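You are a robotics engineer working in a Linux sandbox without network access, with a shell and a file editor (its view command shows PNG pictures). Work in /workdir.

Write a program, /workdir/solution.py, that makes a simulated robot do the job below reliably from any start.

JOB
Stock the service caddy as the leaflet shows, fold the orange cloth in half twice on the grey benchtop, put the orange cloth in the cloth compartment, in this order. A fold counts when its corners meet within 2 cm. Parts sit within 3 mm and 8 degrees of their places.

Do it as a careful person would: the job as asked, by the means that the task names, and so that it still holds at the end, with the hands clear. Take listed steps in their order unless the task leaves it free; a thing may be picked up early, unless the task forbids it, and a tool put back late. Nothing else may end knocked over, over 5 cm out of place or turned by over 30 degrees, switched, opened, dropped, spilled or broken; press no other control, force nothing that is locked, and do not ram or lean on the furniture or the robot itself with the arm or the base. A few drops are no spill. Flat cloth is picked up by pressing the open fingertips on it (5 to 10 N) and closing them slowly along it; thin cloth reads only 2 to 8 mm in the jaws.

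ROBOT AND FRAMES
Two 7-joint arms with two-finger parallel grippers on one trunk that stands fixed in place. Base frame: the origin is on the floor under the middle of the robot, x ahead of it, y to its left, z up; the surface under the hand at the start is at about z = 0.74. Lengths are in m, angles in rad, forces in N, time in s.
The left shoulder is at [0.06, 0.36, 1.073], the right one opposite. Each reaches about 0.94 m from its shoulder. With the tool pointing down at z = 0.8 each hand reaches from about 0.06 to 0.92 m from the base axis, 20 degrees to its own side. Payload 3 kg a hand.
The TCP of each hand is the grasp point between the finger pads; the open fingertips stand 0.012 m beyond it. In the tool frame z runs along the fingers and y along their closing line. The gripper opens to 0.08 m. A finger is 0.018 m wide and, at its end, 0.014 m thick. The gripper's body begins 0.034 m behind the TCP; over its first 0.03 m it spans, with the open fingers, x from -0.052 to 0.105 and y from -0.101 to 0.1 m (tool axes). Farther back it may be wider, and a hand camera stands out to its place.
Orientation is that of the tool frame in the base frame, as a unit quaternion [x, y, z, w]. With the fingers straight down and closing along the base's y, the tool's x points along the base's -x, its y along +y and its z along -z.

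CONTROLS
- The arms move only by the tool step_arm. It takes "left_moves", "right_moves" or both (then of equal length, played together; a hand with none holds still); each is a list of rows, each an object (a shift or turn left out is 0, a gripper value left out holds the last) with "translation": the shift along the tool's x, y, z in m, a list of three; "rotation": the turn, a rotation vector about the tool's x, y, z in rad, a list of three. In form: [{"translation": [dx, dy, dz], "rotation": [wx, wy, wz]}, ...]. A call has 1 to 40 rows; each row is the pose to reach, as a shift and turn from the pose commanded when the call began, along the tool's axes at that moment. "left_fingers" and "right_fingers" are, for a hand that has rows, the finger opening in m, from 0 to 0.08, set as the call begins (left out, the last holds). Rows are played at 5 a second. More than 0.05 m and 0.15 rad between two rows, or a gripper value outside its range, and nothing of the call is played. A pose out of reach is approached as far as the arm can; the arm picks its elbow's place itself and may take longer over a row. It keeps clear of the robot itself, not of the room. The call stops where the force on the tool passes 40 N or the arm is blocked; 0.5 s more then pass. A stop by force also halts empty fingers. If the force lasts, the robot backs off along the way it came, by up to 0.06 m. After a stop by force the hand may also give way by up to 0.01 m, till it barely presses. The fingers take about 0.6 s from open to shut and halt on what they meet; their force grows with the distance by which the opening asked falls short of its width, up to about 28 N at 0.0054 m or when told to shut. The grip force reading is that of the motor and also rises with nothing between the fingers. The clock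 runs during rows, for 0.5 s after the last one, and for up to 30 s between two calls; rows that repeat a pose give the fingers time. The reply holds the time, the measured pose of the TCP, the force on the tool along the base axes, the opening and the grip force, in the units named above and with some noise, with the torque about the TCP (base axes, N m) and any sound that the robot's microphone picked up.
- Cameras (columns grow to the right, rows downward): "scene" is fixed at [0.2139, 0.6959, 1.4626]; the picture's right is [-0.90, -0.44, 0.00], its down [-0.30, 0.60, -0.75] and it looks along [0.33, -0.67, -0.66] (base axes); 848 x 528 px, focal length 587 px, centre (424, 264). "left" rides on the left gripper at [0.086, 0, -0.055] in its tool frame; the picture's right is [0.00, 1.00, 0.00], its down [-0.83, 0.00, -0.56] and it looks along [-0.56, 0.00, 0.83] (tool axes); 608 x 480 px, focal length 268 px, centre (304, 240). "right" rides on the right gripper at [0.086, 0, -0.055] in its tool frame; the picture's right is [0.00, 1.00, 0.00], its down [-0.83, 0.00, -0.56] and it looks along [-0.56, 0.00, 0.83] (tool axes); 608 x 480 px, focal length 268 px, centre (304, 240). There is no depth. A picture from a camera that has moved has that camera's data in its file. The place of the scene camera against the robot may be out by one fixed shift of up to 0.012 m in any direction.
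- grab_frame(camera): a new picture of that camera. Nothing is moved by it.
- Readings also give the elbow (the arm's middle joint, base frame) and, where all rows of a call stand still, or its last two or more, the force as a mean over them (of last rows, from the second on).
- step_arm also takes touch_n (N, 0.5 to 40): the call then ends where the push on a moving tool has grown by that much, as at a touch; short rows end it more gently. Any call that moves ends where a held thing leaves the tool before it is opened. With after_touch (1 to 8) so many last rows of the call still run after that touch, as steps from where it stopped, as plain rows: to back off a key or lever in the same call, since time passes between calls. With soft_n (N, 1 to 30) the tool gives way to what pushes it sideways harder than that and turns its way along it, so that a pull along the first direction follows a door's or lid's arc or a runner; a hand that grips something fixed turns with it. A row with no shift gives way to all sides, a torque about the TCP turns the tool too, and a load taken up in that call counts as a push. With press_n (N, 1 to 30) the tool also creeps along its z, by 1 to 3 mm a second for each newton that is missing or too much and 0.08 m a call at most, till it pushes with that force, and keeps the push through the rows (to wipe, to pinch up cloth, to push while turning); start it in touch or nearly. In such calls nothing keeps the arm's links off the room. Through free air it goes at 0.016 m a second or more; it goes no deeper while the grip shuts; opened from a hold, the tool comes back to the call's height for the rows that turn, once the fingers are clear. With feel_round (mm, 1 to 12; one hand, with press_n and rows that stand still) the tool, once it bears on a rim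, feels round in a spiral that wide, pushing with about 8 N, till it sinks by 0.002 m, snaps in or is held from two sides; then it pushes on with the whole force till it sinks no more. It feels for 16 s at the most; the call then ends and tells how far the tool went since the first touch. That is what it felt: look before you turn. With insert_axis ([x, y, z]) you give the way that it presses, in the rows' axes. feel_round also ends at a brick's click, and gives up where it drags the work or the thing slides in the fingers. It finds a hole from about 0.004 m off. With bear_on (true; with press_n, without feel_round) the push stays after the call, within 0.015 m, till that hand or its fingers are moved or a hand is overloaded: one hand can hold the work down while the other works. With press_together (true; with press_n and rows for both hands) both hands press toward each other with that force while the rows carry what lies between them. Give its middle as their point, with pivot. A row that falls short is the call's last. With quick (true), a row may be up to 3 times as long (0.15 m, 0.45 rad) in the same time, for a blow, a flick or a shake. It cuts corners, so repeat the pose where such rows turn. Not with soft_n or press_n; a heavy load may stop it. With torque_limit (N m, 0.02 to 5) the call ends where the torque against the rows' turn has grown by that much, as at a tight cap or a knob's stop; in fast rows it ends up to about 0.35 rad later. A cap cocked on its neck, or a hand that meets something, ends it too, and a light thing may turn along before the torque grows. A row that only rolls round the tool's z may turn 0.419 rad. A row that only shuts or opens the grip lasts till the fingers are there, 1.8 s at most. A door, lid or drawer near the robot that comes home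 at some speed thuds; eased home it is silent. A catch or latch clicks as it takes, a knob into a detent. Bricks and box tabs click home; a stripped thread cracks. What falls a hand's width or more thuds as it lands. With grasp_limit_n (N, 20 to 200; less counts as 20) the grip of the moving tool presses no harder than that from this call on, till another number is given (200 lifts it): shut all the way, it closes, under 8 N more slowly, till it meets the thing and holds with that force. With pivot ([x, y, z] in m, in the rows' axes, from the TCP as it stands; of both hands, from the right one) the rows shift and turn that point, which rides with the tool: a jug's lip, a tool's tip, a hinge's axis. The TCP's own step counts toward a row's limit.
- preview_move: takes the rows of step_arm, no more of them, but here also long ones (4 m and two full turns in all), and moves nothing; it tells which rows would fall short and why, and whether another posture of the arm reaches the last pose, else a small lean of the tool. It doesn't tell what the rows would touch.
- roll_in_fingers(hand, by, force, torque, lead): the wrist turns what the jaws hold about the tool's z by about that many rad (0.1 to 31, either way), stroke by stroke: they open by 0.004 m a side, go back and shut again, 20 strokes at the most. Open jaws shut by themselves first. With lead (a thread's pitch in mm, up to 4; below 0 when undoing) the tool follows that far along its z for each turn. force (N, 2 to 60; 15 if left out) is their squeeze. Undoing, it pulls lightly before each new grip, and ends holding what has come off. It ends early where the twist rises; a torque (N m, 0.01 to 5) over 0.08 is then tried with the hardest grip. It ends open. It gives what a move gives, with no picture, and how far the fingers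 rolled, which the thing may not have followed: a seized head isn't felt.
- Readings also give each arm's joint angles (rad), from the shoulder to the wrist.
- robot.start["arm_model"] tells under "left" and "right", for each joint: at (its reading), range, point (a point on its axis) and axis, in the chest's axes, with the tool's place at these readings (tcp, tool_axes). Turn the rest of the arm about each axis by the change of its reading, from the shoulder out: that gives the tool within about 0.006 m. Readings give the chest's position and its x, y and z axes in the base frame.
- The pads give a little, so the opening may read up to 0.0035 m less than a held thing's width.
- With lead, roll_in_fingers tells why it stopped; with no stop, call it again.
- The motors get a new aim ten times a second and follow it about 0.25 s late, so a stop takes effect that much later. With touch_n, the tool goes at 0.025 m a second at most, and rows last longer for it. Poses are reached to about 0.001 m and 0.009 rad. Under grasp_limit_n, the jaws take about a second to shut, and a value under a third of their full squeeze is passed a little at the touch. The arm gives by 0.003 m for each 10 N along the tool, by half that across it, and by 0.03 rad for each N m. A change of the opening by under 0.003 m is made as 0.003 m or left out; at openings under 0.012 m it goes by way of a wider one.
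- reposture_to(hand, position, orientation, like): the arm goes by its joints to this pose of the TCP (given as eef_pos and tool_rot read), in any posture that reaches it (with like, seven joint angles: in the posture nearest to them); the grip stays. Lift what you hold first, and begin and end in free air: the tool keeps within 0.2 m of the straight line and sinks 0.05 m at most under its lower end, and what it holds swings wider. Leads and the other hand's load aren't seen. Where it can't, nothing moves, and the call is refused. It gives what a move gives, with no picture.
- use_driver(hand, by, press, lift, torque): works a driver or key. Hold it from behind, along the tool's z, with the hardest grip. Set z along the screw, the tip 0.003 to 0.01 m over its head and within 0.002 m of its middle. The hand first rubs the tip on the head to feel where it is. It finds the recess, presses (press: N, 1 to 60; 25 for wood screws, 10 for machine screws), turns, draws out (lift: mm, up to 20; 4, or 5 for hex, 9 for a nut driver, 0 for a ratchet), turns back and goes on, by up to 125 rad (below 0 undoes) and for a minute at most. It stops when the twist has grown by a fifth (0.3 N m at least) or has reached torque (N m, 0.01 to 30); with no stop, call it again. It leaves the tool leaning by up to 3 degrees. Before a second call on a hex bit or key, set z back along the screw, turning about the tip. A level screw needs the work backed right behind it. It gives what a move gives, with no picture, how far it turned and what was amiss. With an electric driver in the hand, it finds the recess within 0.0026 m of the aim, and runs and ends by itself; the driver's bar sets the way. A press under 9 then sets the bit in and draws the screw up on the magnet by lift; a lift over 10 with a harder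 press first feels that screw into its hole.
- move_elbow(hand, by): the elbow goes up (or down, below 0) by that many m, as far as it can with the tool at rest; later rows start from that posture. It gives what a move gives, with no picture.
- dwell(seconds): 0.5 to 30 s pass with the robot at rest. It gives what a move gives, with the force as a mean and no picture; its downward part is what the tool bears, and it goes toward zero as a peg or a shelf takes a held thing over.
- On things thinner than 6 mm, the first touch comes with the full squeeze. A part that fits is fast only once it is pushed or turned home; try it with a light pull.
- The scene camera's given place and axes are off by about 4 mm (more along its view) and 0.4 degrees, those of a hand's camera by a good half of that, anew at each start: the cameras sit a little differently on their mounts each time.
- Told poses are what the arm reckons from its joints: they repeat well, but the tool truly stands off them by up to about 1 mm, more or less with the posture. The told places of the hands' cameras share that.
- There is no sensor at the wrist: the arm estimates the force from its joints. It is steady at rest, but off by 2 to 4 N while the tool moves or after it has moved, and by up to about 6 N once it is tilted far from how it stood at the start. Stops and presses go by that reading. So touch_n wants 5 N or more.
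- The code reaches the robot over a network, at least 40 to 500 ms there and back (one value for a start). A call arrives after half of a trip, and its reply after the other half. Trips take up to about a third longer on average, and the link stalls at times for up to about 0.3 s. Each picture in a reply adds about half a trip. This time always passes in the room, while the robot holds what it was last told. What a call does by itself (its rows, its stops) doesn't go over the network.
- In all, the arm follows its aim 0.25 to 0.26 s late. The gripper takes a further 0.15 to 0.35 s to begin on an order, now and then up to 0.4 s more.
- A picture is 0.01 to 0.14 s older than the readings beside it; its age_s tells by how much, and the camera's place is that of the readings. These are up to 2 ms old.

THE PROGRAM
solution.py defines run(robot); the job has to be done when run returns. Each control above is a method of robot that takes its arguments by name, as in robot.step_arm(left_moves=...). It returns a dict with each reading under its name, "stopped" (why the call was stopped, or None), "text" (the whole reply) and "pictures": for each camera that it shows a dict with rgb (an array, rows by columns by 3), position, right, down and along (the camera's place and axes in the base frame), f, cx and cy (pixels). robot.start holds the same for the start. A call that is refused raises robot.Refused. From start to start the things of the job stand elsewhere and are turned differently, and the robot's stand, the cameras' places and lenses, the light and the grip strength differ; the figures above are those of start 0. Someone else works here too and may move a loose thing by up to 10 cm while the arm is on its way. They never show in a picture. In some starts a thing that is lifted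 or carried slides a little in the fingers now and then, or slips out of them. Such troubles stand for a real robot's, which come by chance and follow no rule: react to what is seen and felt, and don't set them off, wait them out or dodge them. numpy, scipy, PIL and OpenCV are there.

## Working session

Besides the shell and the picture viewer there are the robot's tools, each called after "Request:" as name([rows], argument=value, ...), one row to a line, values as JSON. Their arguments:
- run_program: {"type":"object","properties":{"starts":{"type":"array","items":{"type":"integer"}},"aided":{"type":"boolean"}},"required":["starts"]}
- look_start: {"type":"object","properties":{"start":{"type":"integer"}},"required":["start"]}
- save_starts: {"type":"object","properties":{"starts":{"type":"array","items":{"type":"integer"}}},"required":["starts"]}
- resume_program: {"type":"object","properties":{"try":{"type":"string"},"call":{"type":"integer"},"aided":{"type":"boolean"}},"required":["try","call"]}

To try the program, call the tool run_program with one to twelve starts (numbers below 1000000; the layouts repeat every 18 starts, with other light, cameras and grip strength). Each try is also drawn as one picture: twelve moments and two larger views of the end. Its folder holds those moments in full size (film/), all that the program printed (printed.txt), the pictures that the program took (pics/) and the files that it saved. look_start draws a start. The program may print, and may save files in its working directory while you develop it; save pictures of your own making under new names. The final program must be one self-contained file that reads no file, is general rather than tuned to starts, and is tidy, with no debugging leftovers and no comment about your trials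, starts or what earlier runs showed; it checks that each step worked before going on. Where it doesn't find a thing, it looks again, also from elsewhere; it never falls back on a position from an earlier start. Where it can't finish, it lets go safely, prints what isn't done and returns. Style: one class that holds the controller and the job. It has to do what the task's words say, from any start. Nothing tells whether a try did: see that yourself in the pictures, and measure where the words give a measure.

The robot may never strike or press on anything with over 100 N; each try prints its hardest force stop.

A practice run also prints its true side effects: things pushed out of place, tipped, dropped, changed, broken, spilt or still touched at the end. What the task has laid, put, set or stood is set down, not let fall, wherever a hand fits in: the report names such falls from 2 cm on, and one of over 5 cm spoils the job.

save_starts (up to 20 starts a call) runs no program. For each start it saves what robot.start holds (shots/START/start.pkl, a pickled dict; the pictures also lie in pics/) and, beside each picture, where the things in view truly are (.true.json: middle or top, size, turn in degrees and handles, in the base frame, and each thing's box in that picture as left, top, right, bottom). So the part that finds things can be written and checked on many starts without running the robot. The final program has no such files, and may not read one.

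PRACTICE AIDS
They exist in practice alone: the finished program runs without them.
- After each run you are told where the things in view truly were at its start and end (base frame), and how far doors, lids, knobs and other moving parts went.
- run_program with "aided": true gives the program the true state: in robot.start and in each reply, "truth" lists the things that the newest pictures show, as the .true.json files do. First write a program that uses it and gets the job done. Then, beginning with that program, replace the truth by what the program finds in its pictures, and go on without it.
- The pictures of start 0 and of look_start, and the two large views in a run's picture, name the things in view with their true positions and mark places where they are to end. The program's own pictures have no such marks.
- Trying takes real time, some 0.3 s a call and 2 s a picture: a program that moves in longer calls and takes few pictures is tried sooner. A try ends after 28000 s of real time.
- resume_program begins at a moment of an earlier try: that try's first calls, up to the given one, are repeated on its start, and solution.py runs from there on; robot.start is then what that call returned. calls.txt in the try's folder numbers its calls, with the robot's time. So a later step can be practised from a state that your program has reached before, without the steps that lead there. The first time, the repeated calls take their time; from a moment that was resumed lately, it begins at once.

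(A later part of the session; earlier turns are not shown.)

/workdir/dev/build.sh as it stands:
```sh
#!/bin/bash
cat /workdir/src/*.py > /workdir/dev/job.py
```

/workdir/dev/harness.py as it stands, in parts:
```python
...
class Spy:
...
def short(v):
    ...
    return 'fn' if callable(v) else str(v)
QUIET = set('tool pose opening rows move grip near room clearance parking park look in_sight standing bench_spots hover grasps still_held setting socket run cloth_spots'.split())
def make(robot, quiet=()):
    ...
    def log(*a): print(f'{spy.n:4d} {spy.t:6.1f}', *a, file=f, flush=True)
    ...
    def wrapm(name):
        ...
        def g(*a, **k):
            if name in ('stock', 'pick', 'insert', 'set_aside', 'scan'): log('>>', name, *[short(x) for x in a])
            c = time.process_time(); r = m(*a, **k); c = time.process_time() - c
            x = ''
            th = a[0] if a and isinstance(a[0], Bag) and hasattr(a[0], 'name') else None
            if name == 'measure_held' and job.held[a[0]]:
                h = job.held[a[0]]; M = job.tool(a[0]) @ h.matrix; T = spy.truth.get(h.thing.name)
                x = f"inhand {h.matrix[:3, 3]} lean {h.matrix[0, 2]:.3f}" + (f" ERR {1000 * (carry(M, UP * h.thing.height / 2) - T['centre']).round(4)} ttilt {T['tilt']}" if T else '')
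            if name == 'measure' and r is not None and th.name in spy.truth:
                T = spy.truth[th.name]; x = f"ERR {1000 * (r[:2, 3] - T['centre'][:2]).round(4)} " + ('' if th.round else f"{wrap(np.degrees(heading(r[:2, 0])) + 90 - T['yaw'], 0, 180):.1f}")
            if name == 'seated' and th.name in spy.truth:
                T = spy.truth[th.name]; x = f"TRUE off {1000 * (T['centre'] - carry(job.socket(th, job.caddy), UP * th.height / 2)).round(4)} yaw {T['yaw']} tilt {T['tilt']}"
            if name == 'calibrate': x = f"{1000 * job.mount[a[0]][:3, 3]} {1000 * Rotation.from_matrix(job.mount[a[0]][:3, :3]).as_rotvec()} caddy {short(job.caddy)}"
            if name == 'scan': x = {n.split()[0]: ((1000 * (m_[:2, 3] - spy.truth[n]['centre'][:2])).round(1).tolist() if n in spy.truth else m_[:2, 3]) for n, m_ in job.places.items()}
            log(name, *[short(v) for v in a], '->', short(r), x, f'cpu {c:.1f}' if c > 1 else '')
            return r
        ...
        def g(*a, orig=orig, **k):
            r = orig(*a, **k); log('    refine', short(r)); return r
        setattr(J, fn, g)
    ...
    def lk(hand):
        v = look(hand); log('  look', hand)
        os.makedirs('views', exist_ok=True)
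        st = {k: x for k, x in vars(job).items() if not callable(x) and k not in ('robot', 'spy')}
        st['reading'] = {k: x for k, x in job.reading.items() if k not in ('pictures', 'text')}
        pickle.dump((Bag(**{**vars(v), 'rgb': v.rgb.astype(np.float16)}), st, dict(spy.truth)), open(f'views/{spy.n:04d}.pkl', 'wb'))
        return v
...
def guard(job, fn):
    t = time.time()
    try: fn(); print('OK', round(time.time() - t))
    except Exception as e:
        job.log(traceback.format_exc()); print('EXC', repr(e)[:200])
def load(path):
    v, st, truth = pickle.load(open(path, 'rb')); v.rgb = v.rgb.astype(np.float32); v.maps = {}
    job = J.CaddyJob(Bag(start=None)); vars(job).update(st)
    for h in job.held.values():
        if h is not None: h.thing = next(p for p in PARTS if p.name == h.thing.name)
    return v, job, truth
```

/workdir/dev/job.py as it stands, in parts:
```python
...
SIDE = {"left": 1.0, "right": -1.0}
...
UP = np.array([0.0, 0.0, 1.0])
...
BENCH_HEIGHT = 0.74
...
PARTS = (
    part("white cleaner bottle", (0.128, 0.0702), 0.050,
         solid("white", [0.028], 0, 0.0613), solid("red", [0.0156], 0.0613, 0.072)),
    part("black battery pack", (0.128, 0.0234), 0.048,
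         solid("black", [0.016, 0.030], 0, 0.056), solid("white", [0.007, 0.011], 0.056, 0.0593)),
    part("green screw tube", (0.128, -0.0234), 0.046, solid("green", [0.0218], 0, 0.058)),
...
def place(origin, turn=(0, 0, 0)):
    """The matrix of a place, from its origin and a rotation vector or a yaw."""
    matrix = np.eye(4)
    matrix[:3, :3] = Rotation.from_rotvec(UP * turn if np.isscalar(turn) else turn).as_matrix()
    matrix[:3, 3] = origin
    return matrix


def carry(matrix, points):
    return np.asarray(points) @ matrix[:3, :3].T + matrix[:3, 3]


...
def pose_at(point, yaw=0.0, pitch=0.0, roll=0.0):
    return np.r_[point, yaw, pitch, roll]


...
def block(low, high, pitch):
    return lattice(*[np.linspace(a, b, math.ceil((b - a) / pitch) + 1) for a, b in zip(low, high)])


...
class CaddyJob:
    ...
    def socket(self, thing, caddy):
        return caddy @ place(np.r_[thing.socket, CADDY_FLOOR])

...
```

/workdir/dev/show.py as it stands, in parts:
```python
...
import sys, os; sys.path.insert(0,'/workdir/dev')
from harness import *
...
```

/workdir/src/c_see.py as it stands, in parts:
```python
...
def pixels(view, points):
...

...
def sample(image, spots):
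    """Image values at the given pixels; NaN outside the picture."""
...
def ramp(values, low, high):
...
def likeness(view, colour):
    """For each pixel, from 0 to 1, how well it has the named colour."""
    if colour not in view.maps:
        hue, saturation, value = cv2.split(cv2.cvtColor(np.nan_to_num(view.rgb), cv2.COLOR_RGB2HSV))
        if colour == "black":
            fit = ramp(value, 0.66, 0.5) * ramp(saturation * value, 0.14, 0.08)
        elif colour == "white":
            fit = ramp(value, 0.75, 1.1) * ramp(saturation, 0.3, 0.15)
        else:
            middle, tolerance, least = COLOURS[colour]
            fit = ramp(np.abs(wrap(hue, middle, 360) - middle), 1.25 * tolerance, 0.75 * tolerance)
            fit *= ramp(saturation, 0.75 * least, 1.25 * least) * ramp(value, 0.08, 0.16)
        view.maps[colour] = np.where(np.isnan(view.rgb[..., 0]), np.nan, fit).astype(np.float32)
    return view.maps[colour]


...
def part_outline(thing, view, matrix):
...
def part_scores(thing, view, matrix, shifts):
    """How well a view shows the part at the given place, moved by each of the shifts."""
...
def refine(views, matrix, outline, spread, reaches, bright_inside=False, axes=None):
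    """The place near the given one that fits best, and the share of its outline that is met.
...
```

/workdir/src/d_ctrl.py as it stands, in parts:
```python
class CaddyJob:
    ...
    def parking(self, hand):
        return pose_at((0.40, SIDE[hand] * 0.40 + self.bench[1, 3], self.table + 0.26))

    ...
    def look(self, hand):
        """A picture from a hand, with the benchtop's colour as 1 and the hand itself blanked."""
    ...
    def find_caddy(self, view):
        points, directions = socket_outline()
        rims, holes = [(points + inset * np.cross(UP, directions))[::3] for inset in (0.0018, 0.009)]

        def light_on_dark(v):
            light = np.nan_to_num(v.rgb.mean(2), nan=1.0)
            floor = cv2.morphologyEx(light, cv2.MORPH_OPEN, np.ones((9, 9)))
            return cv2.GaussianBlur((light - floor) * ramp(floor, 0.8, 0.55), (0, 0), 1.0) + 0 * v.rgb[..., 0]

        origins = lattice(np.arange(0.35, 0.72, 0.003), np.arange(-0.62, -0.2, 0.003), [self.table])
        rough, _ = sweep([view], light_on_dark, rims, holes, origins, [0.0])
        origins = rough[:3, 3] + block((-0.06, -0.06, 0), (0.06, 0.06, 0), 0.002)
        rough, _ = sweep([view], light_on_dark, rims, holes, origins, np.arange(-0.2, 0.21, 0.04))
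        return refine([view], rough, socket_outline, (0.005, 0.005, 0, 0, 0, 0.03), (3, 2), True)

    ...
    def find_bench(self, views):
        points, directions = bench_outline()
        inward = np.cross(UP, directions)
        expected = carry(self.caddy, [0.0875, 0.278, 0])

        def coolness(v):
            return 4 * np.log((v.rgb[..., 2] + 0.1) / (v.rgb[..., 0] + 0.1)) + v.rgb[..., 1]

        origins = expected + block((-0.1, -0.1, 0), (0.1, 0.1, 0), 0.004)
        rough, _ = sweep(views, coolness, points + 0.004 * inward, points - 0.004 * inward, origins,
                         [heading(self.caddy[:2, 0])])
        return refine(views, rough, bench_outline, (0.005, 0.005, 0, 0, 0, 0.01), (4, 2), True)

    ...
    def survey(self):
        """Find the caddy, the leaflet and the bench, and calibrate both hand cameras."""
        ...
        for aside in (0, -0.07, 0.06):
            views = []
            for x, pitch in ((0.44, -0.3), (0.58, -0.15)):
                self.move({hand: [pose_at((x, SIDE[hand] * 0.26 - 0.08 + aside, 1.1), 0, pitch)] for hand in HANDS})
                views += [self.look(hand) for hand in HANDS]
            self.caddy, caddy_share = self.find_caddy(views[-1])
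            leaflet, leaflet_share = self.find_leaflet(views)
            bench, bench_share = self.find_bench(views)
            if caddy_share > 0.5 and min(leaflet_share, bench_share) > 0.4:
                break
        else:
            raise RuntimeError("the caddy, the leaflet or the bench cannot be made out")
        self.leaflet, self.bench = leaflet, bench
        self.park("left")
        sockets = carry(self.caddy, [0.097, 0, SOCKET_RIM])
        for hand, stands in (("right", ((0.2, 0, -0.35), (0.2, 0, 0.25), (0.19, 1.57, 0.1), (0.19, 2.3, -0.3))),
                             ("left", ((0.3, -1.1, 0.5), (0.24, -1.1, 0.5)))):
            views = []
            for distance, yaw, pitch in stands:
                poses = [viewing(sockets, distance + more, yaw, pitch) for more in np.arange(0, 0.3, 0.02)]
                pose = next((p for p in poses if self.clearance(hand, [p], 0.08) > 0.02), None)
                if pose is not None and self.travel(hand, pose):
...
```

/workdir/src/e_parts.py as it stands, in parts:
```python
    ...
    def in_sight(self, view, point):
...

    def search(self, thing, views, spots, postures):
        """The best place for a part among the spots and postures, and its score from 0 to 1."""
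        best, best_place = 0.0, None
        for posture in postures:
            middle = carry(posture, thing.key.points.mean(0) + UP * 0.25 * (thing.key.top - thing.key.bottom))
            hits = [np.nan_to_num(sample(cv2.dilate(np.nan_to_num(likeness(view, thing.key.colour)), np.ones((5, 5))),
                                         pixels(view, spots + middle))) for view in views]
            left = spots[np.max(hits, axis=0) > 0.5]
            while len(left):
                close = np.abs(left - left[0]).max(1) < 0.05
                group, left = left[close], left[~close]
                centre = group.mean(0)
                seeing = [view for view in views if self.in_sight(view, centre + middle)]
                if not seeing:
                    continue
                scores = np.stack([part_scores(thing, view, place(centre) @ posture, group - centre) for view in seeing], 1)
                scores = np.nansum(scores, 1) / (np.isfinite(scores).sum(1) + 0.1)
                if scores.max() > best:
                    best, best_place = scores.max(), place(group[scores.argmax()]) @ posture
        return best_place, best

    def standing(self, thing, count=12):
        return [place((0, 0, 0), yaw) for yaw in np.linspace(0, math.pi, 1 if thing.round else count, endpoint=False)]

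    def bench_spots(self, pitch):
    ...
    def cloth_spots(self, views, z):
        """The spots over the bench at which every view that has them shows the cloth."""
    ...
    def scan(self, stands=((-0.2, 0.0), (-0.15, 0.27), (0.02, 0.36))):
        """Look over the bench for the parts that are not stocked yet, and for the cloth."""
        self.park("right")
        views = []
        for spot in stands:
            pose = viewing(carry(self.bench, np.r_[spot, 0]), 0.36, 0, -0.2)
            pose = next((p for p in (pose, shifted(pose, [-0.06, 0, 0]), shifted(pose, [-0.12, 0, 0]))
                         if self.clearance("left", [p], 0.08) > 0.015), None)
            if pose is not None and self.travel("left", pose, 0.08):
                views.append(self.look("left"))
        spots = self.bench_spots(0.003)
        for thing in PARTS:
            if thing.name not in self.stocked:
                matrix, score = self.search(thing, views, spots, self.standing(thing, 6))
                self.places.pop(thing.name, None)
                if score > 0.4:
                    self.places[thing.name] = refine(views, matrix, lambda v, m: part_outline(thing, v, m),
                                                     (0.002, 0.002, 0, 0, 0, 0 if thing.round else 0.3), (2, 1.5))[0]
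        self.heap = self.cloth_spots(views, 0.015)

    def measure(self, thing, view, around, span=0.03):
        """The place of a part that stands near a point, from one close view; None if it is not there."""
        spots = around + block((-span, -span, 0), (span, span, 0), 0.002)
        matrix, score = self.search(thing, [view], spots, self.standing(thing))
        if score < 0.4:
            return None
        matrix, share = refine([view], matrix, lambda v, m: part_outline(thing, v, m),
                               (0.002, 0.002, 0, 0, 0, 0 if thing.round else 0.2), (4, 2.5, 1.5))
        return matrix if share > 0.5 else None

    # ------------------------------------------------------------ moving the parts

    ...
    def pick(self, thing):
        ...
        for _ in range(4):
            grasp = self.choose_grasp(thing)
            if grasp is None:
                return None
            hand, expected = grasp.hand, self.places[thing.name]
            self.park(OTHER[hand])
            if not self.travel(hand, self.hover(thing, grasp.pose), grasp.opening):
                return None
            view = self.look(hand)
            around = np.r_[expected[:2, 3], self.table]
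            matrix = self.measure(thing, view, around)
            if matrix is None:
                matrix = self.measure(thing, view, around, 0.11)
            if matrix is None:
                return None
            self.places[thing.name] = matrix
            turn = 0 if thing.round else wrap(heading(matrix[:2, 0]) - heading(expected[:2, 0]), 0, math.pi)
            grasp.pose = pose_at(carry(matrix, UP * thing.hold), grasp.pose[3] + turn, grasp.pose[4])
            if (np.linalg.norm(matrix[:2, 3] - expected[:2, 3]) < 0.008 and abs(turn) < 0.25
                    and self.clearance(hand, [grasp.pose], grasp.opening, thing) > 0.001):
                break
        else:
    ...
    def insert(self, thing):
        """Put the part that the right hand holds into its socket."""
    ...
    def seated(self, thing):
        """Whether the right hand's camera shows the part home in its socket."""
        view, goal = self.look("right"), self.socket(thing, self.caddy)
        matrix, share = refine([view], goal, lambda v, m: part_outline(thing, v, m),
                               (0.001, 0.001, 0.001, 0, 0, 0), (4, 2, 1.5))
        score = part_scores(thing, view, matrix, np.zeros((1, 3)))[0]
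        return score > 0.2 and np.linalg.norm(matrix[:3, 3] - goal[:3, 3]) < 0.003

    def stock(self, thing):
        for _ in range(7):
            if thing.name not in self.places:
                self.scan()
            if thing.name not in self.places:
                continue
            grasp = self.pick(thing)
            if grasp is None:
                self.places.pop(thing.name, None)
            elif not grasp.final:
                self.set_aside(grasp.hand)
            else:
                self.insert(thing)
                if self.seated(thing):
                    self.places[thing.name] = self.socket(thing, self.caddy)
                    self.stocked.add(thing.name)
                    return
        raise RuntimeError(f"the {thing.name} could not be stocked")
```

```bash
cd /workdir; python - <<'E'
s=open('src/e_parts.py').read()
a=s.index('    def search(self'); b=s.index('    def standing(')
s=s[:a]+'''    def guesses(self, thing, views, spots, postures):
        """The few places among these spots and postures at which the part's colours fit best."""
        near_colour = [cv2.dilate(np.nan_to_num(likeness(view, thing.key.colour)), np.ones((5, 5))) for view in views]
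        found = []
        for posture in postures:
            middle = carry(posture, thing.key.points.mean(0) + UP * 0.25 * (thing.key.top - thing.key.bottom))
            hits = [np.nan_to_num(sample(image, pixels(view, spots + middle))) for view, image in zip(views, near_colour)]
            left = spots[np.max(hits, axis=0) > 0.5]
            while len(left):
                close = np.abs(left - left[0]).max(1) < 0.05
                group, left = left[close], left[~close]
                scores = self.colour_fit(thing, views, place(group.mean(0)) @ posture, group - group.mean(0))
                found += [(scores[i], place(group[i]) @ posture) for i in np.argsort(-scores)[:40] if scores[i] > 0.2]
        best = []
        for _, matrix in sorted(found, key=lambda entry: -entry[0]):
            if len(best) < 4 and all(np.linalg.norm(matrix[:3, 3] - other[:3, 3]) > 0.008 for other in best):
                best.append(matrix)
        return best

    def colour_fit(self, thing, views, matrix, shifts=np.zeros((1, 3))):
        """The part's score over the views that have it in sight, for each shift of its place."""
        middle = carry(matrix, thing.key.points.mean(0))
        scores = np.reshape([part_scores(thing, view, matrix, shifts) for view in views if self.in_sight(view, middle)],
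                            (-1, len(shifts)))
        return np.nansum(scores, 0) / (np.isfinite(scores).sum(0) + 0.1)

    def locate(self, thing, views, guesses, reaches):
        """The part's place from the guess that suits colours and edges best; None if none does."""
        best, best_place = 1.0, None
        for guess in guesses:
            matrix, share = refine(views, guess, lambda v, m: part_outline(thing, v, m),
                                   (0.002, 0.002, 0, 0, 0, 0 if thing.round else 0.25), reaches)
            colours = self.colour_fit(thing, views, matrix)[0]
            if colours > 0.25 and colours + share > best:
                best, best_place = colours + share, matrix
            if best > 1.6:
                break
        return best_place

'''+s[b:]
a=s.index("                matrix, score = self.search(thing, views, spots"); b=s.index("        self.heap = self.cloth_spots(views, 0.015)")
s=s[:a]+'''                matrix = self.locate(thing, views, self.guesses(thing, views, spots, self.standing(thing, 6)), (2, 1.5))
                self.places.pop(thing.name, None)
                if matrix is not None:
                    self.places[thing.name] = matrix
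'''+s[b:]
a=s.index("    def measure(self"); b=s.index("    # ------------------------------------------------------------ moving the parts")
s=s[:a]+'''    def measure(self, thing, view, expected):
        """The place of a part that stands at or near the expected one, from a close view; else None."""
        for span in (0.02, 0.11):
            spots = np.r_[expected[:2, 3], self.table] + block((-span, -span, 0), (span, span, 0), 0.002)
            guesses = self.guesses(thing, [view], spots, self.standing(thing))
            matrix = self.locate(thing, [view], guesses + [expected], (4, 2.5, 1.5))
            if matrix is not None:
                return matrix
        return None

'''+s[b:]
a=s.index("            view = self.look(hand)\n            around"); b=s.index("            if matrix is None:\n                return None\n            self.places[thing.name] = matrix")
s=s[:a]+"            matrix = self.measure(thing, self.look(hand), expected)\n"+s[b:]
open('src/e_parts.py','w').write(s)
s=open('src/c_see.py').read()
s=s.replace("ramp(value, 0.66, 0.5)","ramp(value, 0.72, 0.4)")
open('src/c_see.py','w').write(s)
s=open('src/d_ctrl.py').read()
s=s.replace("return pose_at((0.40, SIDE[hand] * 0.40 + self.bench[1, 3], self.table + 0.26))","return pose_at((0.38, 0.47 if hand == \"left\" else self.bench[1, 3] - 0.42, self.table + 0.26))")
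open('src/d_ctrl.py','w').write(s)
s=open('dev/harness.py').read()
s=s.replace("socket run cloth_spots'","socket run cloth_spots colour_fit guesses locate travel let_go find_sockets'")
s=s.replace("r = orig(*a, **k); log('    refine', short(r)); return r","r = orig(*a, **k); os.environ.get('V') and log('    refine', short(r)); return r")
s=s.replace("v = look(hand); log('  look', hand)","v = look(hand)")
s=s.replace("log(name, *[short(v) for v in a]","log(name, *[short(v) for v in a if not (isinstance(v, Bag) and hasattr(v, 'rgb'))]")
open('dev/harness.py','w').write(s)
E
dev/build.sh; cat > dev/t5.py <<'E'
import sys,glob; sys.path.insert(0,'/workdir/dev')
from harness import *
v,job,truth=load('runs/007_start0/views/0053.pkl'); th=PARTS[1]
t=time.time()
g=job.guesses(th,[v],np.r_[job.places[th.name][:2,3],job.table]+block((-.02,-.02,0),(.02,.02,0),.002),job.standing(th)); print(short(g),time.time()-t)
print(short(job.measure(th,v,job.places[th.name])),truth[th.name]['centre'],time.time()-t)
for run,ns in (('007_start12',(23,25,27)),('007_start0',(23,25,27)),('006_start17',(19,21,23))):
    L=[load(f'runs/{run}/views/{n:04d}.pkl') for n in ns]; views=[l[0] for l in L]; job,truth=L[-1][1:]
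    spots=job.bench_spots(.003); t=time.time()
    for th in PARTS:
        g=job.guesses(th,views,spots,job.standing(th,6)); m=job.locate(th,views,g,(2,1.5))
        print(th.name[:5],len(g),None if m is None else ((m[:2,3]-truth[th.name]['centre'][:2])*1000).round(1),None if m is None else job.colour_fit(th,views,m).round(2),end='; ')
    print(time.time()-t)
E
python dev/t5.py
```

```text
([[0.4809 0.2386 0.7405] yaw 15.0 tilt 0.0], [[0.4849 0.2226 0.7405] yaw 15.0 tilt 0.0], [[0.4849 0.2086 0.7405] yaw 0.0 tilt 0.0], [[0.4889 0.2366 0.7405] yaw 105.0 tilt 0.0]) 0.0407261848449707
[[0.4823 0.2255 0.7405] yaw 4.9 tilt 0.0] [0.481, 0.226, 0.769] 0.13689160346984863
white 4 [-2.  -0.8] [0.88]; black 4 [-1.7  2.5] [0.58]; green 4 [-1.3 -0. ] [0.77]; brown 4 [-0.3  1.1] [0.64]; yello 4 [-5.4 -0.9] [0.63]; purpl 4 [0.9 1.4] [0.74]; blue  4 [-0.2  1.9] [0.67]; red h 4 [-3.5 -0.6] [0.8]; 2.1026930809020996
white 4 [ 1.1 -2.2] [0.95]; black 4 [ 1.9 -1.4] [0.57]; green 4 [ 1.7 -1.5] [0.92]; brown 2 [ 2.2 -2.1] [0.72]; yello 4 [ 1.5 -1.1] [0.9]; purpl 4 [ 2.2 -1.2] [0.8]; blue  4 [ 1.4 -1.9] [0.85]; red h 4 [ 1.  -0.8] [0.87]; 1.5311164855957031
white 4 [2.2 1.7] [0.96]; black 4 [2.5 1.3] [0.69]; green 4 [2.3 1.1] [0.91]; brown 4 [1.8 1.3] [0.85]; yello 4 [1.5 0.9] [0.81]; purpl 4 [2.2 0.9] [0.91]; blue  4 [2.5 1.5] [0.81]; red h 4 [2.3 2.2] [0.9]; 1.5762498378753662
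```

Request:
run_program(starts=[0,12,5,9], aided=true)

```text
start 0: the program ran to its end; ended at 179 s after 96 calls; force stops 0; side effects: none; picture: runs/008_start0/film.png
truly, at the start (base frame, m): white cleaner bottle middle [0.739, 0.281, 0.776], turned -87.0 degrees; black battery pack middle [0.481, 0.226, 0.769], turned -85.0 degrees; green screw tube middle [0.579, 0.274, 0.769], turned -154.0 degrees; brown oil bottle middle [0.428, 0.224, 0.77], turned -32.0 degrees; yellow grease pot middle [0.646, 0.203, 0.76], turned 83.0 degrees; purple fuse box middle [0.45, 0.021, 0.76], turned -17.0 degrees; blue servo tester middle [0.528, 0.068, 0.767], turned 132.0 degrees; red horn box middle [0.642, 0.092, 0.761], turned 133.0 degrees; orange cloth middle [0.563, -0.093, 0.757], its own corners [[0.652, -0.069, 0.741], [0.584, -0.129, 0.74], [0.512, -0.116, 0.777], [0.596, -0.027, 0.746]], 22% lying open; grey benchtop top [0.642, -0.075, 0.74], turned -90.0 degrees; cloth compartment top [0.496, -0.353, 0.744], turned -90.0 degrees; service caddy middle [0.555, -0.353, 0.752], turned -90.0 degrees; service caddy leaflet middle [0.8, -0.012, 0.873], turned -92.0 degrees
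truly, at the end (base frame, m): white cleaner bottle middle [0.683, -0.282, 0.78], turned -32.0 degrees; black battery pack middle [0.683, -0.33, 0.773], turned -90.0 degrees; green screw tube middle [0.579, 0.274, 0.769], turned -154.0 degrees; brown oil bottle middle [0.428, 0.224, 0.77], turned -32.0 degrees; yellow grease pot middle [0.646, 0.203, 0.76], turned 83.0 degrees; purple fuse box middle [0.45, 0.021, 0.76], turned -17.0 degrees; blue servo tester middle [0.528, 0.068, 0.767], turned 132.0 degrees; red horn box middle [0.642, 0.092, 0.761], turned 133.0 degrees; orange cloth middle [0.563, -0.093, 0.757], its own corners [[0.652, -0.069, 0.741], [0.584, -0.129, 0.74], [0.512, -0.116, 0.777], [0.596, -0.027, 0.746]], 22% lying open; grey benchtop top [0.642, -0.075, 0.74], turned -90.0 degrees; cloth compartment top [0.495, -0.353, 0.744], turned -90.0 degrees; service caddy middle [0.555, -0.353, 0.752], turned -90.0 degrees; teal t-shirt middle [0.555, -0.721, 0.779], its own corners (two of the hem, then the upper outer ends) [[0.55, -0.802, 0.746], [0.532, -0.726, 0.745], [0.653, -0.705, 0.745], [0.482, -0.782, 0.747]], the middle of its top edge [0.608, -0.629, 0.746], 17% lying open; service caddy leaflet middle [0.8, -0.012, 0.873], turned -92.0 degrees; white basket middle [0.565, -0.73, 0.78], turned 0.0 degrees
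EXC RuntimeError('the black battery pack could not be stocked')

start 12: the program ran to its end; ended at 151 s after 84 calls; force stops 0; side effects: none; picture: runs/008_start12/film.png
truly, at the start (base frame, m): white cleaner bottle middle [0.38, 0.059, 0.776], turned 60.0 degrees; black battery pack middle [0.579, 0.038, 0.769], turned 19.0 degrees; green screw tube middle [0.327, 0.048, 0.769], turned 25.0 degrees; brown oil bottle middle [0.337, -0.136, 0.77], turned -127.0 degrees; yellow grease pot middle [0.705, 0.097, 0.76], turned -39.0 degrees; purple fuse box middle [0.455, 0.07, 0.76], turned 64.0 degrees; blue servo tester middle [0.364, -0.023, 0.767], turned -97.0 degrees; red horn box middle [0.589, 0.171, 0.761], turned -106.0 degrees; orange cloth middle [0.467, -0.157, 0.76], its own corners [[0.568, -0.165, 0.742], [0.515, -0.214, 0.741], [0.387, -0.186, 0.741], [0.484, -0.073, 0.741]], 24% lying open; grey benchtop top [0.543, -0.225, 0.74], turned -90.0 degrees; cloth compartment top [0.396, -0.503, 0.744], turned -90.0 degrees; service caddy middle [0.455, -0.503, 0.752], turned -90.0 degrees; service caddy leaflet middle [0.736, -0.19, 0.873], turned -91.0 degrees
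truly, at the end (base frame, m): white cleaner bottle middle [0.584, -0.431, 0.78], turned 119.0 degrees; black battery pack middle [0.548, 0.028, 0.755], turned -58.0 degrees; green screw tube middle [0.327, 0.048, 0.769], turned 25.0 degrees; brown oil bottle middle [0.337, -0.136, 0.77], turned -127.0 degrees; yellow grease pot middle [0.705, 0.097, 0.76], turned -39.0 degrees; purple fuse box middle [0.455, 0.07, 0.76], turned 64.0 degrees; blue servo tester middle [0.364, -0.023, 0.767], turned -97.0 degrees; red horn box middle [0.589, 0.171, 0.761], turned -106.0 degrees; orange cloth middle [0.467, -0.157, 0.76], its own corners [[0.568, -0.165, 0.742], [0.515, -0.214, 0.741], [0.387, -0.186, 0.741], [0.484, -0.073, 0.741]], 24% lying open; grey benchtop top [0.543, -0.225, 0.74], turned -90.0 degrees; cloth compartment top [0.396, -0.503, 0.744], turned -90.0 degrees; service caddy middle [0.455, -0.502, 0.752], turned -90.0 degrees; teal t-shirt middle [0.455, -0.871, 0.779], its own corners (two of the hem, then the upper outer ends) [[0.451, -0.952, 0.746], [0.433, -0.876, 0.745], [0.554, -0.854, 0.745], [0.382, -0.932, 0.747]], the middle of its top edge [0.508, -0.779, 0.746], 17% lying open; white basket middle [0.465, -0.88, 0.78], turned 0.0 degrees; door lever middle [0.872, 0.412, 1.021], turned to -0.0 degrees (shut 0.0, open 40.0); service caddy leaflet middle [0.736, -0.19, 0.873], turned -91.0 degrees
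truly, parts that move: door lever turns from 0 (shut) to 40 (open) degrees: -0 at the start, -0 to -0 on the way, -0 at the end
EXC RuntimeError('the black battery pack could not be stocked')

start 5: the program ran to its end; ended at 149 s after 83 calls; force stops 0; side effects: none; picture: runs/008_start5/film.png
truly, at the start (base frame, m): white cleaner bottle middle [0.373, 0.054, 0.776], turned 152.0 degrees; black battery pack middle [0.698, 0.254, 0.769], turned 89.0 degrees; green screw tube middle [0.532, 0.179, 0.769], turned 71.0 degrees; brown oil bottle middle [0.423, 0.228, 0.77], turned -49.0 degrees; yellow grease pot middle [0.301, 0.086, 0.76], turned -54.0 degrees; purple fuse box middle [0.304, 0.007, 0.76], turned -100.0 degrees; blue servo tester middle [0.498, 0.258, 0.767], turned 123.0 degrees; red horn box middle [0.452, 0.111, 0.761], turned -155.0 degrees; orange cloth middle [0.389, -0.144, 0.761], its own corners [[0.489, -0.13, 0.741], [0.423, -0.193, 0.741], [0.333, -0.155, 0.743], [0.438, -0.104, 0.76]], 21% lying open; grey benchtop top [0.543, -0.125, 0.74], turned -90.0 degrees; cloth compartment top [0.396, -0.403, 0.744], turned -90.0 degrees; service caddy leaflet middle [0.698, 0.0, 0.873], turned -88.0 degrees; service caddy middle [0.455, -0.403, 0.752], turned -90.0 degrees
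truly, at the end (base frame, m): white cleaner bottle middle [0.583, -0.333, 0.78], turned -149.0 degrees; black battery pack middle [0.698, 0.254, 0.769], turned 89.0 degrees; green screw tube middle [0.532, 0.179, 0.769], turned 71.0 degrees; brown oil bottle middle [0.423, 0.228, 0.77], turned -49.0 degrees; yellow grease pot middle [0.301, 0.086, 0.76], turned -54.0 degrees; purple fuse box middle [0.304, 0.007, 0.76], turned -100.0 degrees; blue servo tester middle [0.498, 0.258, 0.767], turned 123.0 degrees; red horn box middle [0.452, 0.111, 0.761], turned -155.0 degrees; orange cloth middle [0.389, -0.144, 0.761], its own corners [[0.489, -0.13, 0.741], [0.423, -0.193, 0.741], [0.333, -0.155, 0.743], [0.438, -0.104, 0.76]], 21% lying open; grey benchtop top [0.543, -0.125, 0.74], turned -90.0 degrees; cloth compartment top [0.396, -0.403, 0.744], turned -90.0 degrees; service caddy middle [0.455, -0.403, 0.752], turned -90.0 degrees; teal t-shirt middle [0.455, -0.771, 0.779], its own corners (two of the hem, then the upper outer ends) [[0.451, -0.852, 0.746], [0.433, -0.776, 0.745], [0.554, -0.754, 0.745], [0.382, -0.832, 0.747]], the middle of its top edge [0.508, -0.679, 0.746], 17% lying open; service caddy leaflet middle [0.698, 0.0, 0.873], turned -88.0 degrees; white basket middle [0.465, -0.78, 0.78], turned 0.0 degrees
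truly, parts that move: door lever turns from 0 (shut) to 40 (open) degrees: -0 at the start, -0 to -0 on the way, -0 at the end
EXC RuntimeError('the black battery pack could not be stocked')

start 9: the program ran to its end; ended at 28 s after 19 calls; force stops 0; side effects: none; picture: runs/008_start9/film.png
truly, at the start (base frame, m): white cleaner bottle middle [0.611, 0.02, 0.776], turned -142.0 degrees; black battery pack middle [0.64, 0.178, 0.769], turned 154.0 degrees; green screw tube middle [0.432, -0.033, 0.769], turned 119.0 degrees; brown oil bottle middle [0.414, 0.152, 0.77], turned -61.0 degrees; yellow grease pot middle [0.458, 0.078, 0.76], turned 15.0 degrees; purple fuse box middle [0.526, 0.234, 0.76], turned 18.0 degrees; blue servo tester middle [0.529, 0.036, 0.767], turned -172.0 degrees; red horn box middle [0.87, 0.243, 0.761], turned 116.0 degrees; orange cloth middle [0.471, -0.148, 0.756], its own corners [[0.539, -0.084, 0.741], [0.495, -0.191, 0.741], [0.434, -0.198, 0.774], [0.505, -0.084, 0.743]], 23% lying open; grey benchtop top [0.642, -0.125, 0.74], turned -90.0 degrees; cloth compartment top [0.496, -0.403, 0.744], turned -90.0 degrees; service caddy middle [0.555, -0.403, 0.752], turned -90.0 degrees; service caddy leaflet middle [0.836, -0.016, 0.873], turned -90.0 degrees
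truly, at the end (base frame, m): white cleaner bottle middle [0.611, 0.02, 0.776], turned -142.0 degrees; black battery pack middle [0.64, 0.178, 0.769], turned 154.0 degrees; green screw tube middle [0.432, -0.033, 0.769], turned 119.0 degrees; brown oil bottle middle [0.414, 0.152, 0.77], turned -61.0 degrees; yellow grease pot middle [0.458, 0.078, 0.76], turned 15.0 degrees; purple fuse box middle [0.526, 0.234, 0.76], turned 18.0 degrees; blue servo tester middle [0.529, 0.036, 0.767], turned -172.0 degrees; red horn box middle [0.87, 0.243, 0.761], turned 116.0 degrees; orange cloth middle [0.471, -0.148, 0.756], its own corners [[0.539, -0.084, 0.741], [0.495, -0.191, 0.741], [0.434, -0.198, 0.774], [0.505, -0.084, 0.743]], 23% lying open; grey benchtop top [0.642, -0.125, 0.74], turned -90.0 degrees; cloth compartment top [0.496, -0.403, 0.744], turned -90.0 degrees; service caddy middle [0.555, -0.403, 0.752], turned -90.0 degrees
EXC RuntimeError('the caddy, the leaflet or the bench cannot be made out')
```

```bash
cd /workdir; for s in 0 12 5; do echo "== $s"; awk '/stock black/{f=1} f' runs/008_start$s/log.txt | grep -v "left_fingers': 0.08\|scan" | cut -c1-190 | head -22; done; grep find_ runs/008_start9/log.txt | cut -c1-150
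```

```text
== 0
  51   95.3 >> stock black
  51   95.3 >> pick black
  51   95.3 choose_grasp black -> {hand=right pose=[0.483, 0.2248, 0.7887, 1.6386, 0.0, 0.0] opening=0.0320 width=0.0160 cost=0.9165 final=True}  
  52  100.5   . 18r r[0.4814, 0.2241, 0.8276] w0.0321 F[1.7, -1.0, 1.1] {'right_fingers': 0.032}  
  53  100.5 measure black [[0.483  0.2248 0.7407] yaw 3.9 tilt 0.0] -> [[0.4821 0.2259 0.7407] yaw 4.7 tilt 0.0] ERR [ 1.1 -0.1] -0.3 
  54  102.4   . 3r r[0.4825, 0.2259, 0.8172] w0.0321 F[0.4, -1.8, -0.3]   
  55  104.4   . 6r r[0.4814, 0.2262, 0.7878] w0.0321 F[-0.6, -1.7, 0.1] {'touch_n': 10}  
  56  106.6   . 5r r[0.4817, 0.2261, 0.7882] w0.0157 F[0.0, -1.8, 0.5] {'right_fingers': 0.0}  
  56  106.6 pick black -> {hand=right pose=[0.4821, 0.2259, 0.7887, 1.6531, 0.0, 0.0] opening=0.0320 width=0.0160 cost=0.9165 final=True}  
  56  106.6 >> insert black
  56  106.6 socket_yaw black -> 1.5714  
  57  111.4   . 20r r[0.6844, -0.3301, 0.8405] w0.0157 F[0.0, -2.2, 0.8]   
  58  111.4 measure_held right -> True inhand [ 0.0004 -0.0005  0.0486] lean -0.009 ERR [ 0.9 -1.2  0.6] ttilt 0 
  59  113.2   . 3r r[0.6825, -0.3295, 0.8126] w0.0157 F[1.1, -2.9, -0.1]   
  60  115.2   . 6r r[0.6829, -0.3309, 0.7926] w0.0157 F[2.0, -2.3, 0.6] {'touch_n': 9}  
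  61  117.4   . 5r r[0.683, -0.3309, 0.7927] w0.0248 F[2.0, -3.0, 1.0] {'right_fingers': 0.0247}  
  62  118.7   . 3r r[0.6824, -0.3316, 0.8306] w0.0248 F[1.1, -2.2, -1.6]   
  62  118.7 insert black -> None  
  63  118.7 seated black -> False TRUE off [ 0.   0.4 -1.4] yaw -90.0 tilt 0 
  63  118.7 >> pick black
  63  118.7 choose_grasp black -> {hand=right pose=[0.6834, -0.3309, 0.792, 1.569, 0.0, 0.0] opening=0.0320 width=0.0160 cost=0.3853 final=True}  
  64  120.5   . 3r r[0.6838, -0.3301, 0.8302] w0.0317 F[-0.6, -2.3, 0.6] {'right_fingers': 0.032}  
== 12
  40   71.5 >> stock black
  40   71.5 >> pick black
  40   71.5 choose_grasp black -> {hand=right pose=[0.5784, 0.0394, 0.7894, 0.4932, 0.0, 0.0] opening=0.0320 width=0.0160 cost=0.0248 final=True}  
  41   75.9   . 14r r[0.5794, 0.0401, 0.8274] w0.032 F[-0.3, -1.3, -0.1] {'right_fingers': 0.032}  
  42   75.9 measure black [[0.5784 0.0394 0.7414] yaw 118.3 tilt 0.0] -> [[0.5792 0.0373 0.7414] yaw 109.3 tilt 0.0] ERR [ 0.2 -0.7] 0.3 
  43   77.8   . 4r r[0.5793, 0.0373, 0.818] w0.032 F[0.5, 0.8, 0.8]   
  44   79.6   . 6r r[0.5797, 0.0371, 0.7891] w0.032 F[-0.4, -0.3, 1.0] {'touch_n': 10}  
  45   81.7   . 5r r[0.5796, 0.0371, 0.7891] w0.0156 F[-0.4, -0.3, 0.9] {'right_fingers': 0.0}  
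  45   81.7 pick black -> {hand=right pose=[0.5792, 0.0373, 0.7894, 0.3376, 0.0, 0.0] opening=0.0320 width=0.0160 cost=0.0248 final=True}  
  45   81.7 >> insert black
  45   81.7 socket_yaw black -> 1.5687  
  46   83.2   . 18r r[0.5792, 0.0228, 0.8893] w0.0 F[-1.4, 0.2, -0.4]  STOP stopped in row 4 (right hand): the held thing left the tool; the commanded pose is now the measured one 
  46   83.2 insert black -> None  
  47   83.2 seated black -> False TRUE off [-34.6 507.8 -20. ] yaw -58.0 tilt 90 
  48   88.2   . 20r r[0.38, -0.6429, 1.0016] w0.0 F[-1.8, 0.4, -0.5]   
  84  150.7 Traceback (most recent call last):
  File "/workdir/dev/harness.py", line 76, in guard
    try: fn(); print('OK', round(time.time() - t))
         ~~^^
  File "/workdir/dev/job.py", line 1016, in run
    self.stock(thing)
    ~~~~~~~~~~^^^^^^^
== 5
  40   73.5 >> stock black
  41   77.5   . 15r r[0.3811, -0.5428, 0.9994] w0.0359 F[2.1, -0.1, -0.7]   
  83  148.9 Traceback (most recent call last):
  File "/workdir/dev/harness.py", line 76, in guard
    try: fn(); print('OK', round(time.time() - t))
         ~~^^
  File "/workdir/dev/job.py", line 1016, in run
    self.stock(thing)
    ~~~~~~~~~~^^^^^^^
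  File "/workdir/dev/harness.py", line 42, in g
    c = time.process_time(); r = m(*a, **k); c = time.process_time() - c
                                 ~^^^^^^^^^
  File "/workdir/dev/job.py", line 1008, in stock
    raise RuntimeError(f"the {thing.name} could not be stocked")
RuntimeError: the black battery pack could not be stocked

   7    6.8 find_caddy -> ([[ 0.5492 -0.4034  0.74  ] yaw -0.4 tilt 0.0], 0.4682)  
   7    6.8 find_leaflet (view, view, view, view) -> ([[ 0.7388 -0.0172  0.74  ] yaw -0.5 tilt 0.0], 0.9293)  cpu 1.5
   7    6.8 find_bench (view, view, view, view) -> ([[ 0.6372 -0.1262  0.74  ] yaw -0.4 tilt 0.0], 0.7114)  
  13   16.6 find_caddy -> ([[ 0.5498 -0.4031  0.74  ] yaw -0.1 tilt 0.0], 0.4909)  
  13   16.6 find_leaflet (view, view, view, view) -> ([[ 0.739  -0.0172  0.74  ] yaw -0.6 tilt 0.0], 1.0000)  cpu 1.5
  13   16.6 find_bench (view, view, view, view) -> ([[ 0.6383 -0.1269  0.74  ] yaw -0.5 tilt 0.0], 0.5356)  
  19   26.4 find_caddy -> ([[ 0.5489 -0.4041  0.74  ] yaw -0.3 tilt 0.0], 0.4773)  
  19   26.4 find_leaflet (view, view, view, view) -> ([[ 0.7384 -0.0173  0.74  ] yaw -0.4 tilt 0.0], 0.9073)  cpu 1.6
  19   26.4 find_bench (view, view, view, view) -> ([[ 0.6361 -0.1254  0.74  ] yaw -0.2 tilt 0.0], 0.7546)  
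```

```bash
cd /workdir; ls runs/008_start5/views | head -16 | tr '\n' ' '; MAP=black python dev/show.py /tmp/a.png 2 1 runs/008_start5/views/0027.pkl runs/008_start0/views/0063.pkl; cat > dev/t5.py <<'E'
import sys,glob; sys.path.insert(0,'/workdir/dev')
from harness import *
th=PARTS[1]
L=[load(f'runs/008_start5/views/{n:04d}.pkl') for n in (23,25,27)]; views=[l[0] for l in L]; job,truth=L[-1][1:]
g=job.guesses(th,views,job.bench_spots(.003),job.standing(th,6))
for m in g: print(short(m),job.colour_fit(th,views,m))
T=truth[th.name]; M=place(np.r_[T['centre'][:2],.74],np.radians(T['yaw']-90))
M,sh=refine(views,M,lambda v,m:part_outline(th,v,m),(.003,.003,0,0,0,.01),(2,1.5)); print(short(M),sh,job.colour_fit(th,views,M),[part_scores(th,v,M,np.zeros((1,3))) for v in views])
v,job,truth=load('runs/008_start0/views/0063.pkl'); goal=job.socket(th,job.caddy)
m,sh=refine([v], goal, lambda v, m: part_outline(th, v, m),(0.001, 0.001, 0.001, 0, 0, 0), (4, 2, 1.5)); print(short(m),short(goal),sh,part_scores(th,v,m,np.zeros((1,3))))
E
python dev/t5.py
```

```text
0003.pkl 0004.pkl 0006.pkl 0007.pkl 0010.pkl 0012.pkl 0014.pkl 0016.pkl 0019.pkl 0021.pkl 0023.pkl 0025.pkl 0027.pkl 0030.pkl 0035.pkl 0040.pkl [[ 0.5898 -0.2905  0.7407] yaw 0.0 tilt 0.0] [0.4733]
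[[ 0.2471 -0.1269  0.7407] yaw 0.0 tilt 0.0] [0.4293]
[[ 0.5837 -0.2845  0.7407] yaw 90.0 tilt 0.0] [0.4074]
[[ 0.247  -0.1089  0.7407] yaw 0.0 tilt 0.0] [0.3802]
[[0.6978 0.2552 0.74  ] yaw -0.8 tilt 0.0] 0.9377777777777778 [0.3146] [array([nan]), array([0.6028]), array([0.0579])]
[[ 0.6833 -0.3305  0.7443] yaw 0.1 tilt 0.0] [[ 0.683  -0.3304  0.7447] yaw 0.1 tilt 0.0] 0.8429752066115702 [-0.0262]
```

View /tmp/a.png

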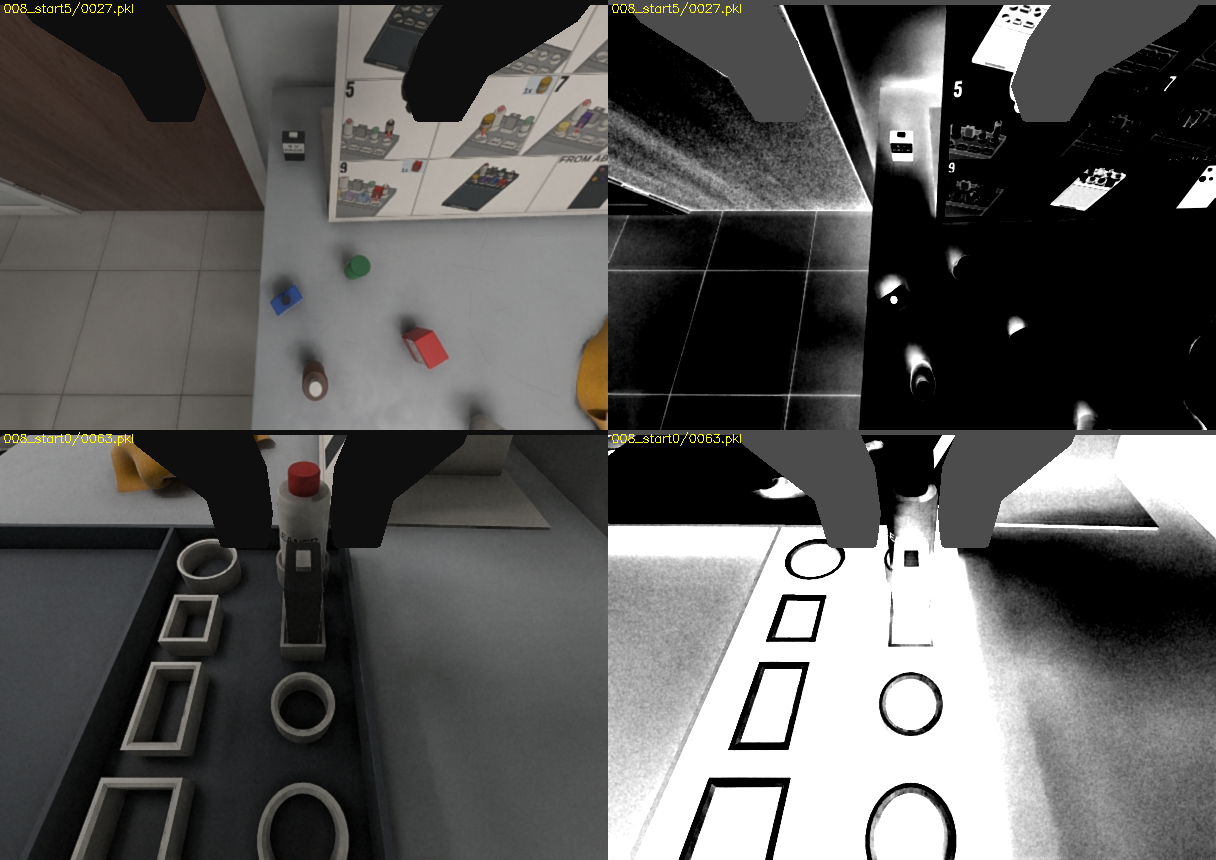

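```bash
cd /workdir; python - <<'E'
s=open('src/c_see.py').read()
s=s.replace("""            fit = ramp(value, 0.72, 0.4) * ramp(saturation * value, 0.14, 0.08)
""","""            width = 2 * round(0.022 * view.focal[0] / max(0.1, view.camera[2, 3] - BENCH_HEIGHT - 0.03)) + 1
            around = cv2.morphologyEx(value, cv2.MORPH_CLOSE, np.ones((width, width))).clip(0.05, 1)
            fit = ramp(value / around, 0.78, 0.48) * ramp(saturation * value, 0.14, 0.08)
""")
open('src/c_see.py','w').write(s)
s=open('src/d_ctrl.py').read()
s=s.replace("socket_outline, (0.005, 0.005, 0, 0, 0, 0.03), (3, 2), True)","socket_outline, (0.005, 0.005, 0.005, 0, 0, 0.03), (3, 2), True)")
s=s.replace("expected = carry(self.caddy, [0.0875, 0.278, 0])","expected = np.r_[carry(self.caddy, [0.0875, 0.278, 0])[:2], self.table]")
s=s.replace("if caddy_share > 0.5 and min(leaflet_share, bench_share) > 0.4:\n                break","if min(caddy_share, leaflet_share, bench_share) > 0.4:\n                break")
s=s.replace("        self.leaflet, self.bench = leaflet, bench\n","        self.leaflet, self.bench, self.caddy[2, 3] = leaflet, bench, self.table\n")
open('src/d_ctrl.py','w').write(s)
s=open('src/e_parts.py').read()
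s=s.replace("""        score = part_scores(thing, view, matrix, np.zeros((1, 3)))[0]
        return score > 0.2 and np.linalg.norm(matrix[:3, 3] - goal[:3, 3]) < 0.003
""","""        coloured = thing.key.colour == "black" or part_scores(thing, view, matrix, np.zeros((1, 3)))[0] > 0.15
        return coloured and share > 0.45 and np.linalg.norm(matrix[:3, 3] - goal[:3, 3]) < 0.003
""")
s=s.replace("for _ in range(7):\n            if thing.name not in self.places:\n                self.scan()\n            if thing.name not in self.places:\n                continue","for _ in range(7):\n            if thing.name not in self.places:\n                self.scan()\n            if thing.name not in self.places:\n                break")
open('src/e_parts.py','w').write(s)
E
dev/build.sh; python dev/t5.py
cat > solution.py <<'E'
import sys
sys.path.insert(0, '/workdir/dev')
from harness import *
def run(robot):
    job = make(robot)
    def go():
        job.survey(); job.scan()
        for th in PARTS:
            try: job.stock(th)
            except RuntimeError as e: print(e)
    guard(job, go)
E
```

```text
[[0.6956 0.2559 0.7407] yaw 0.0 tilt 0.0] [0.4942]
[[ 0.5898 -0.2875  0.7407] yaw 0.0 tilt 0.0] [0.458]
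[[ 0.5837 -0.2815  0.7407] yaw 60.0 tilt 0.0] [0.3964]
[[ 0.5958 -0.2935  0.7407] yaw 0.0 tilt 0.0] [0.3863]
[[0.6978 0.2552 0.74  ] yaw -0.8 tilt 0.0] 0.9377777777777778 [0.5155] [array([nan]), array([0.694]), array([0.3885])]
[[ 0.6833 -0.3305  0.7443] yaw 0.1 tilt 0.0] [[ 0.683  -0.3304  0.7447] yaw 0.1 tilt 0.0] 0.8429752066115702 [0.0292]
```

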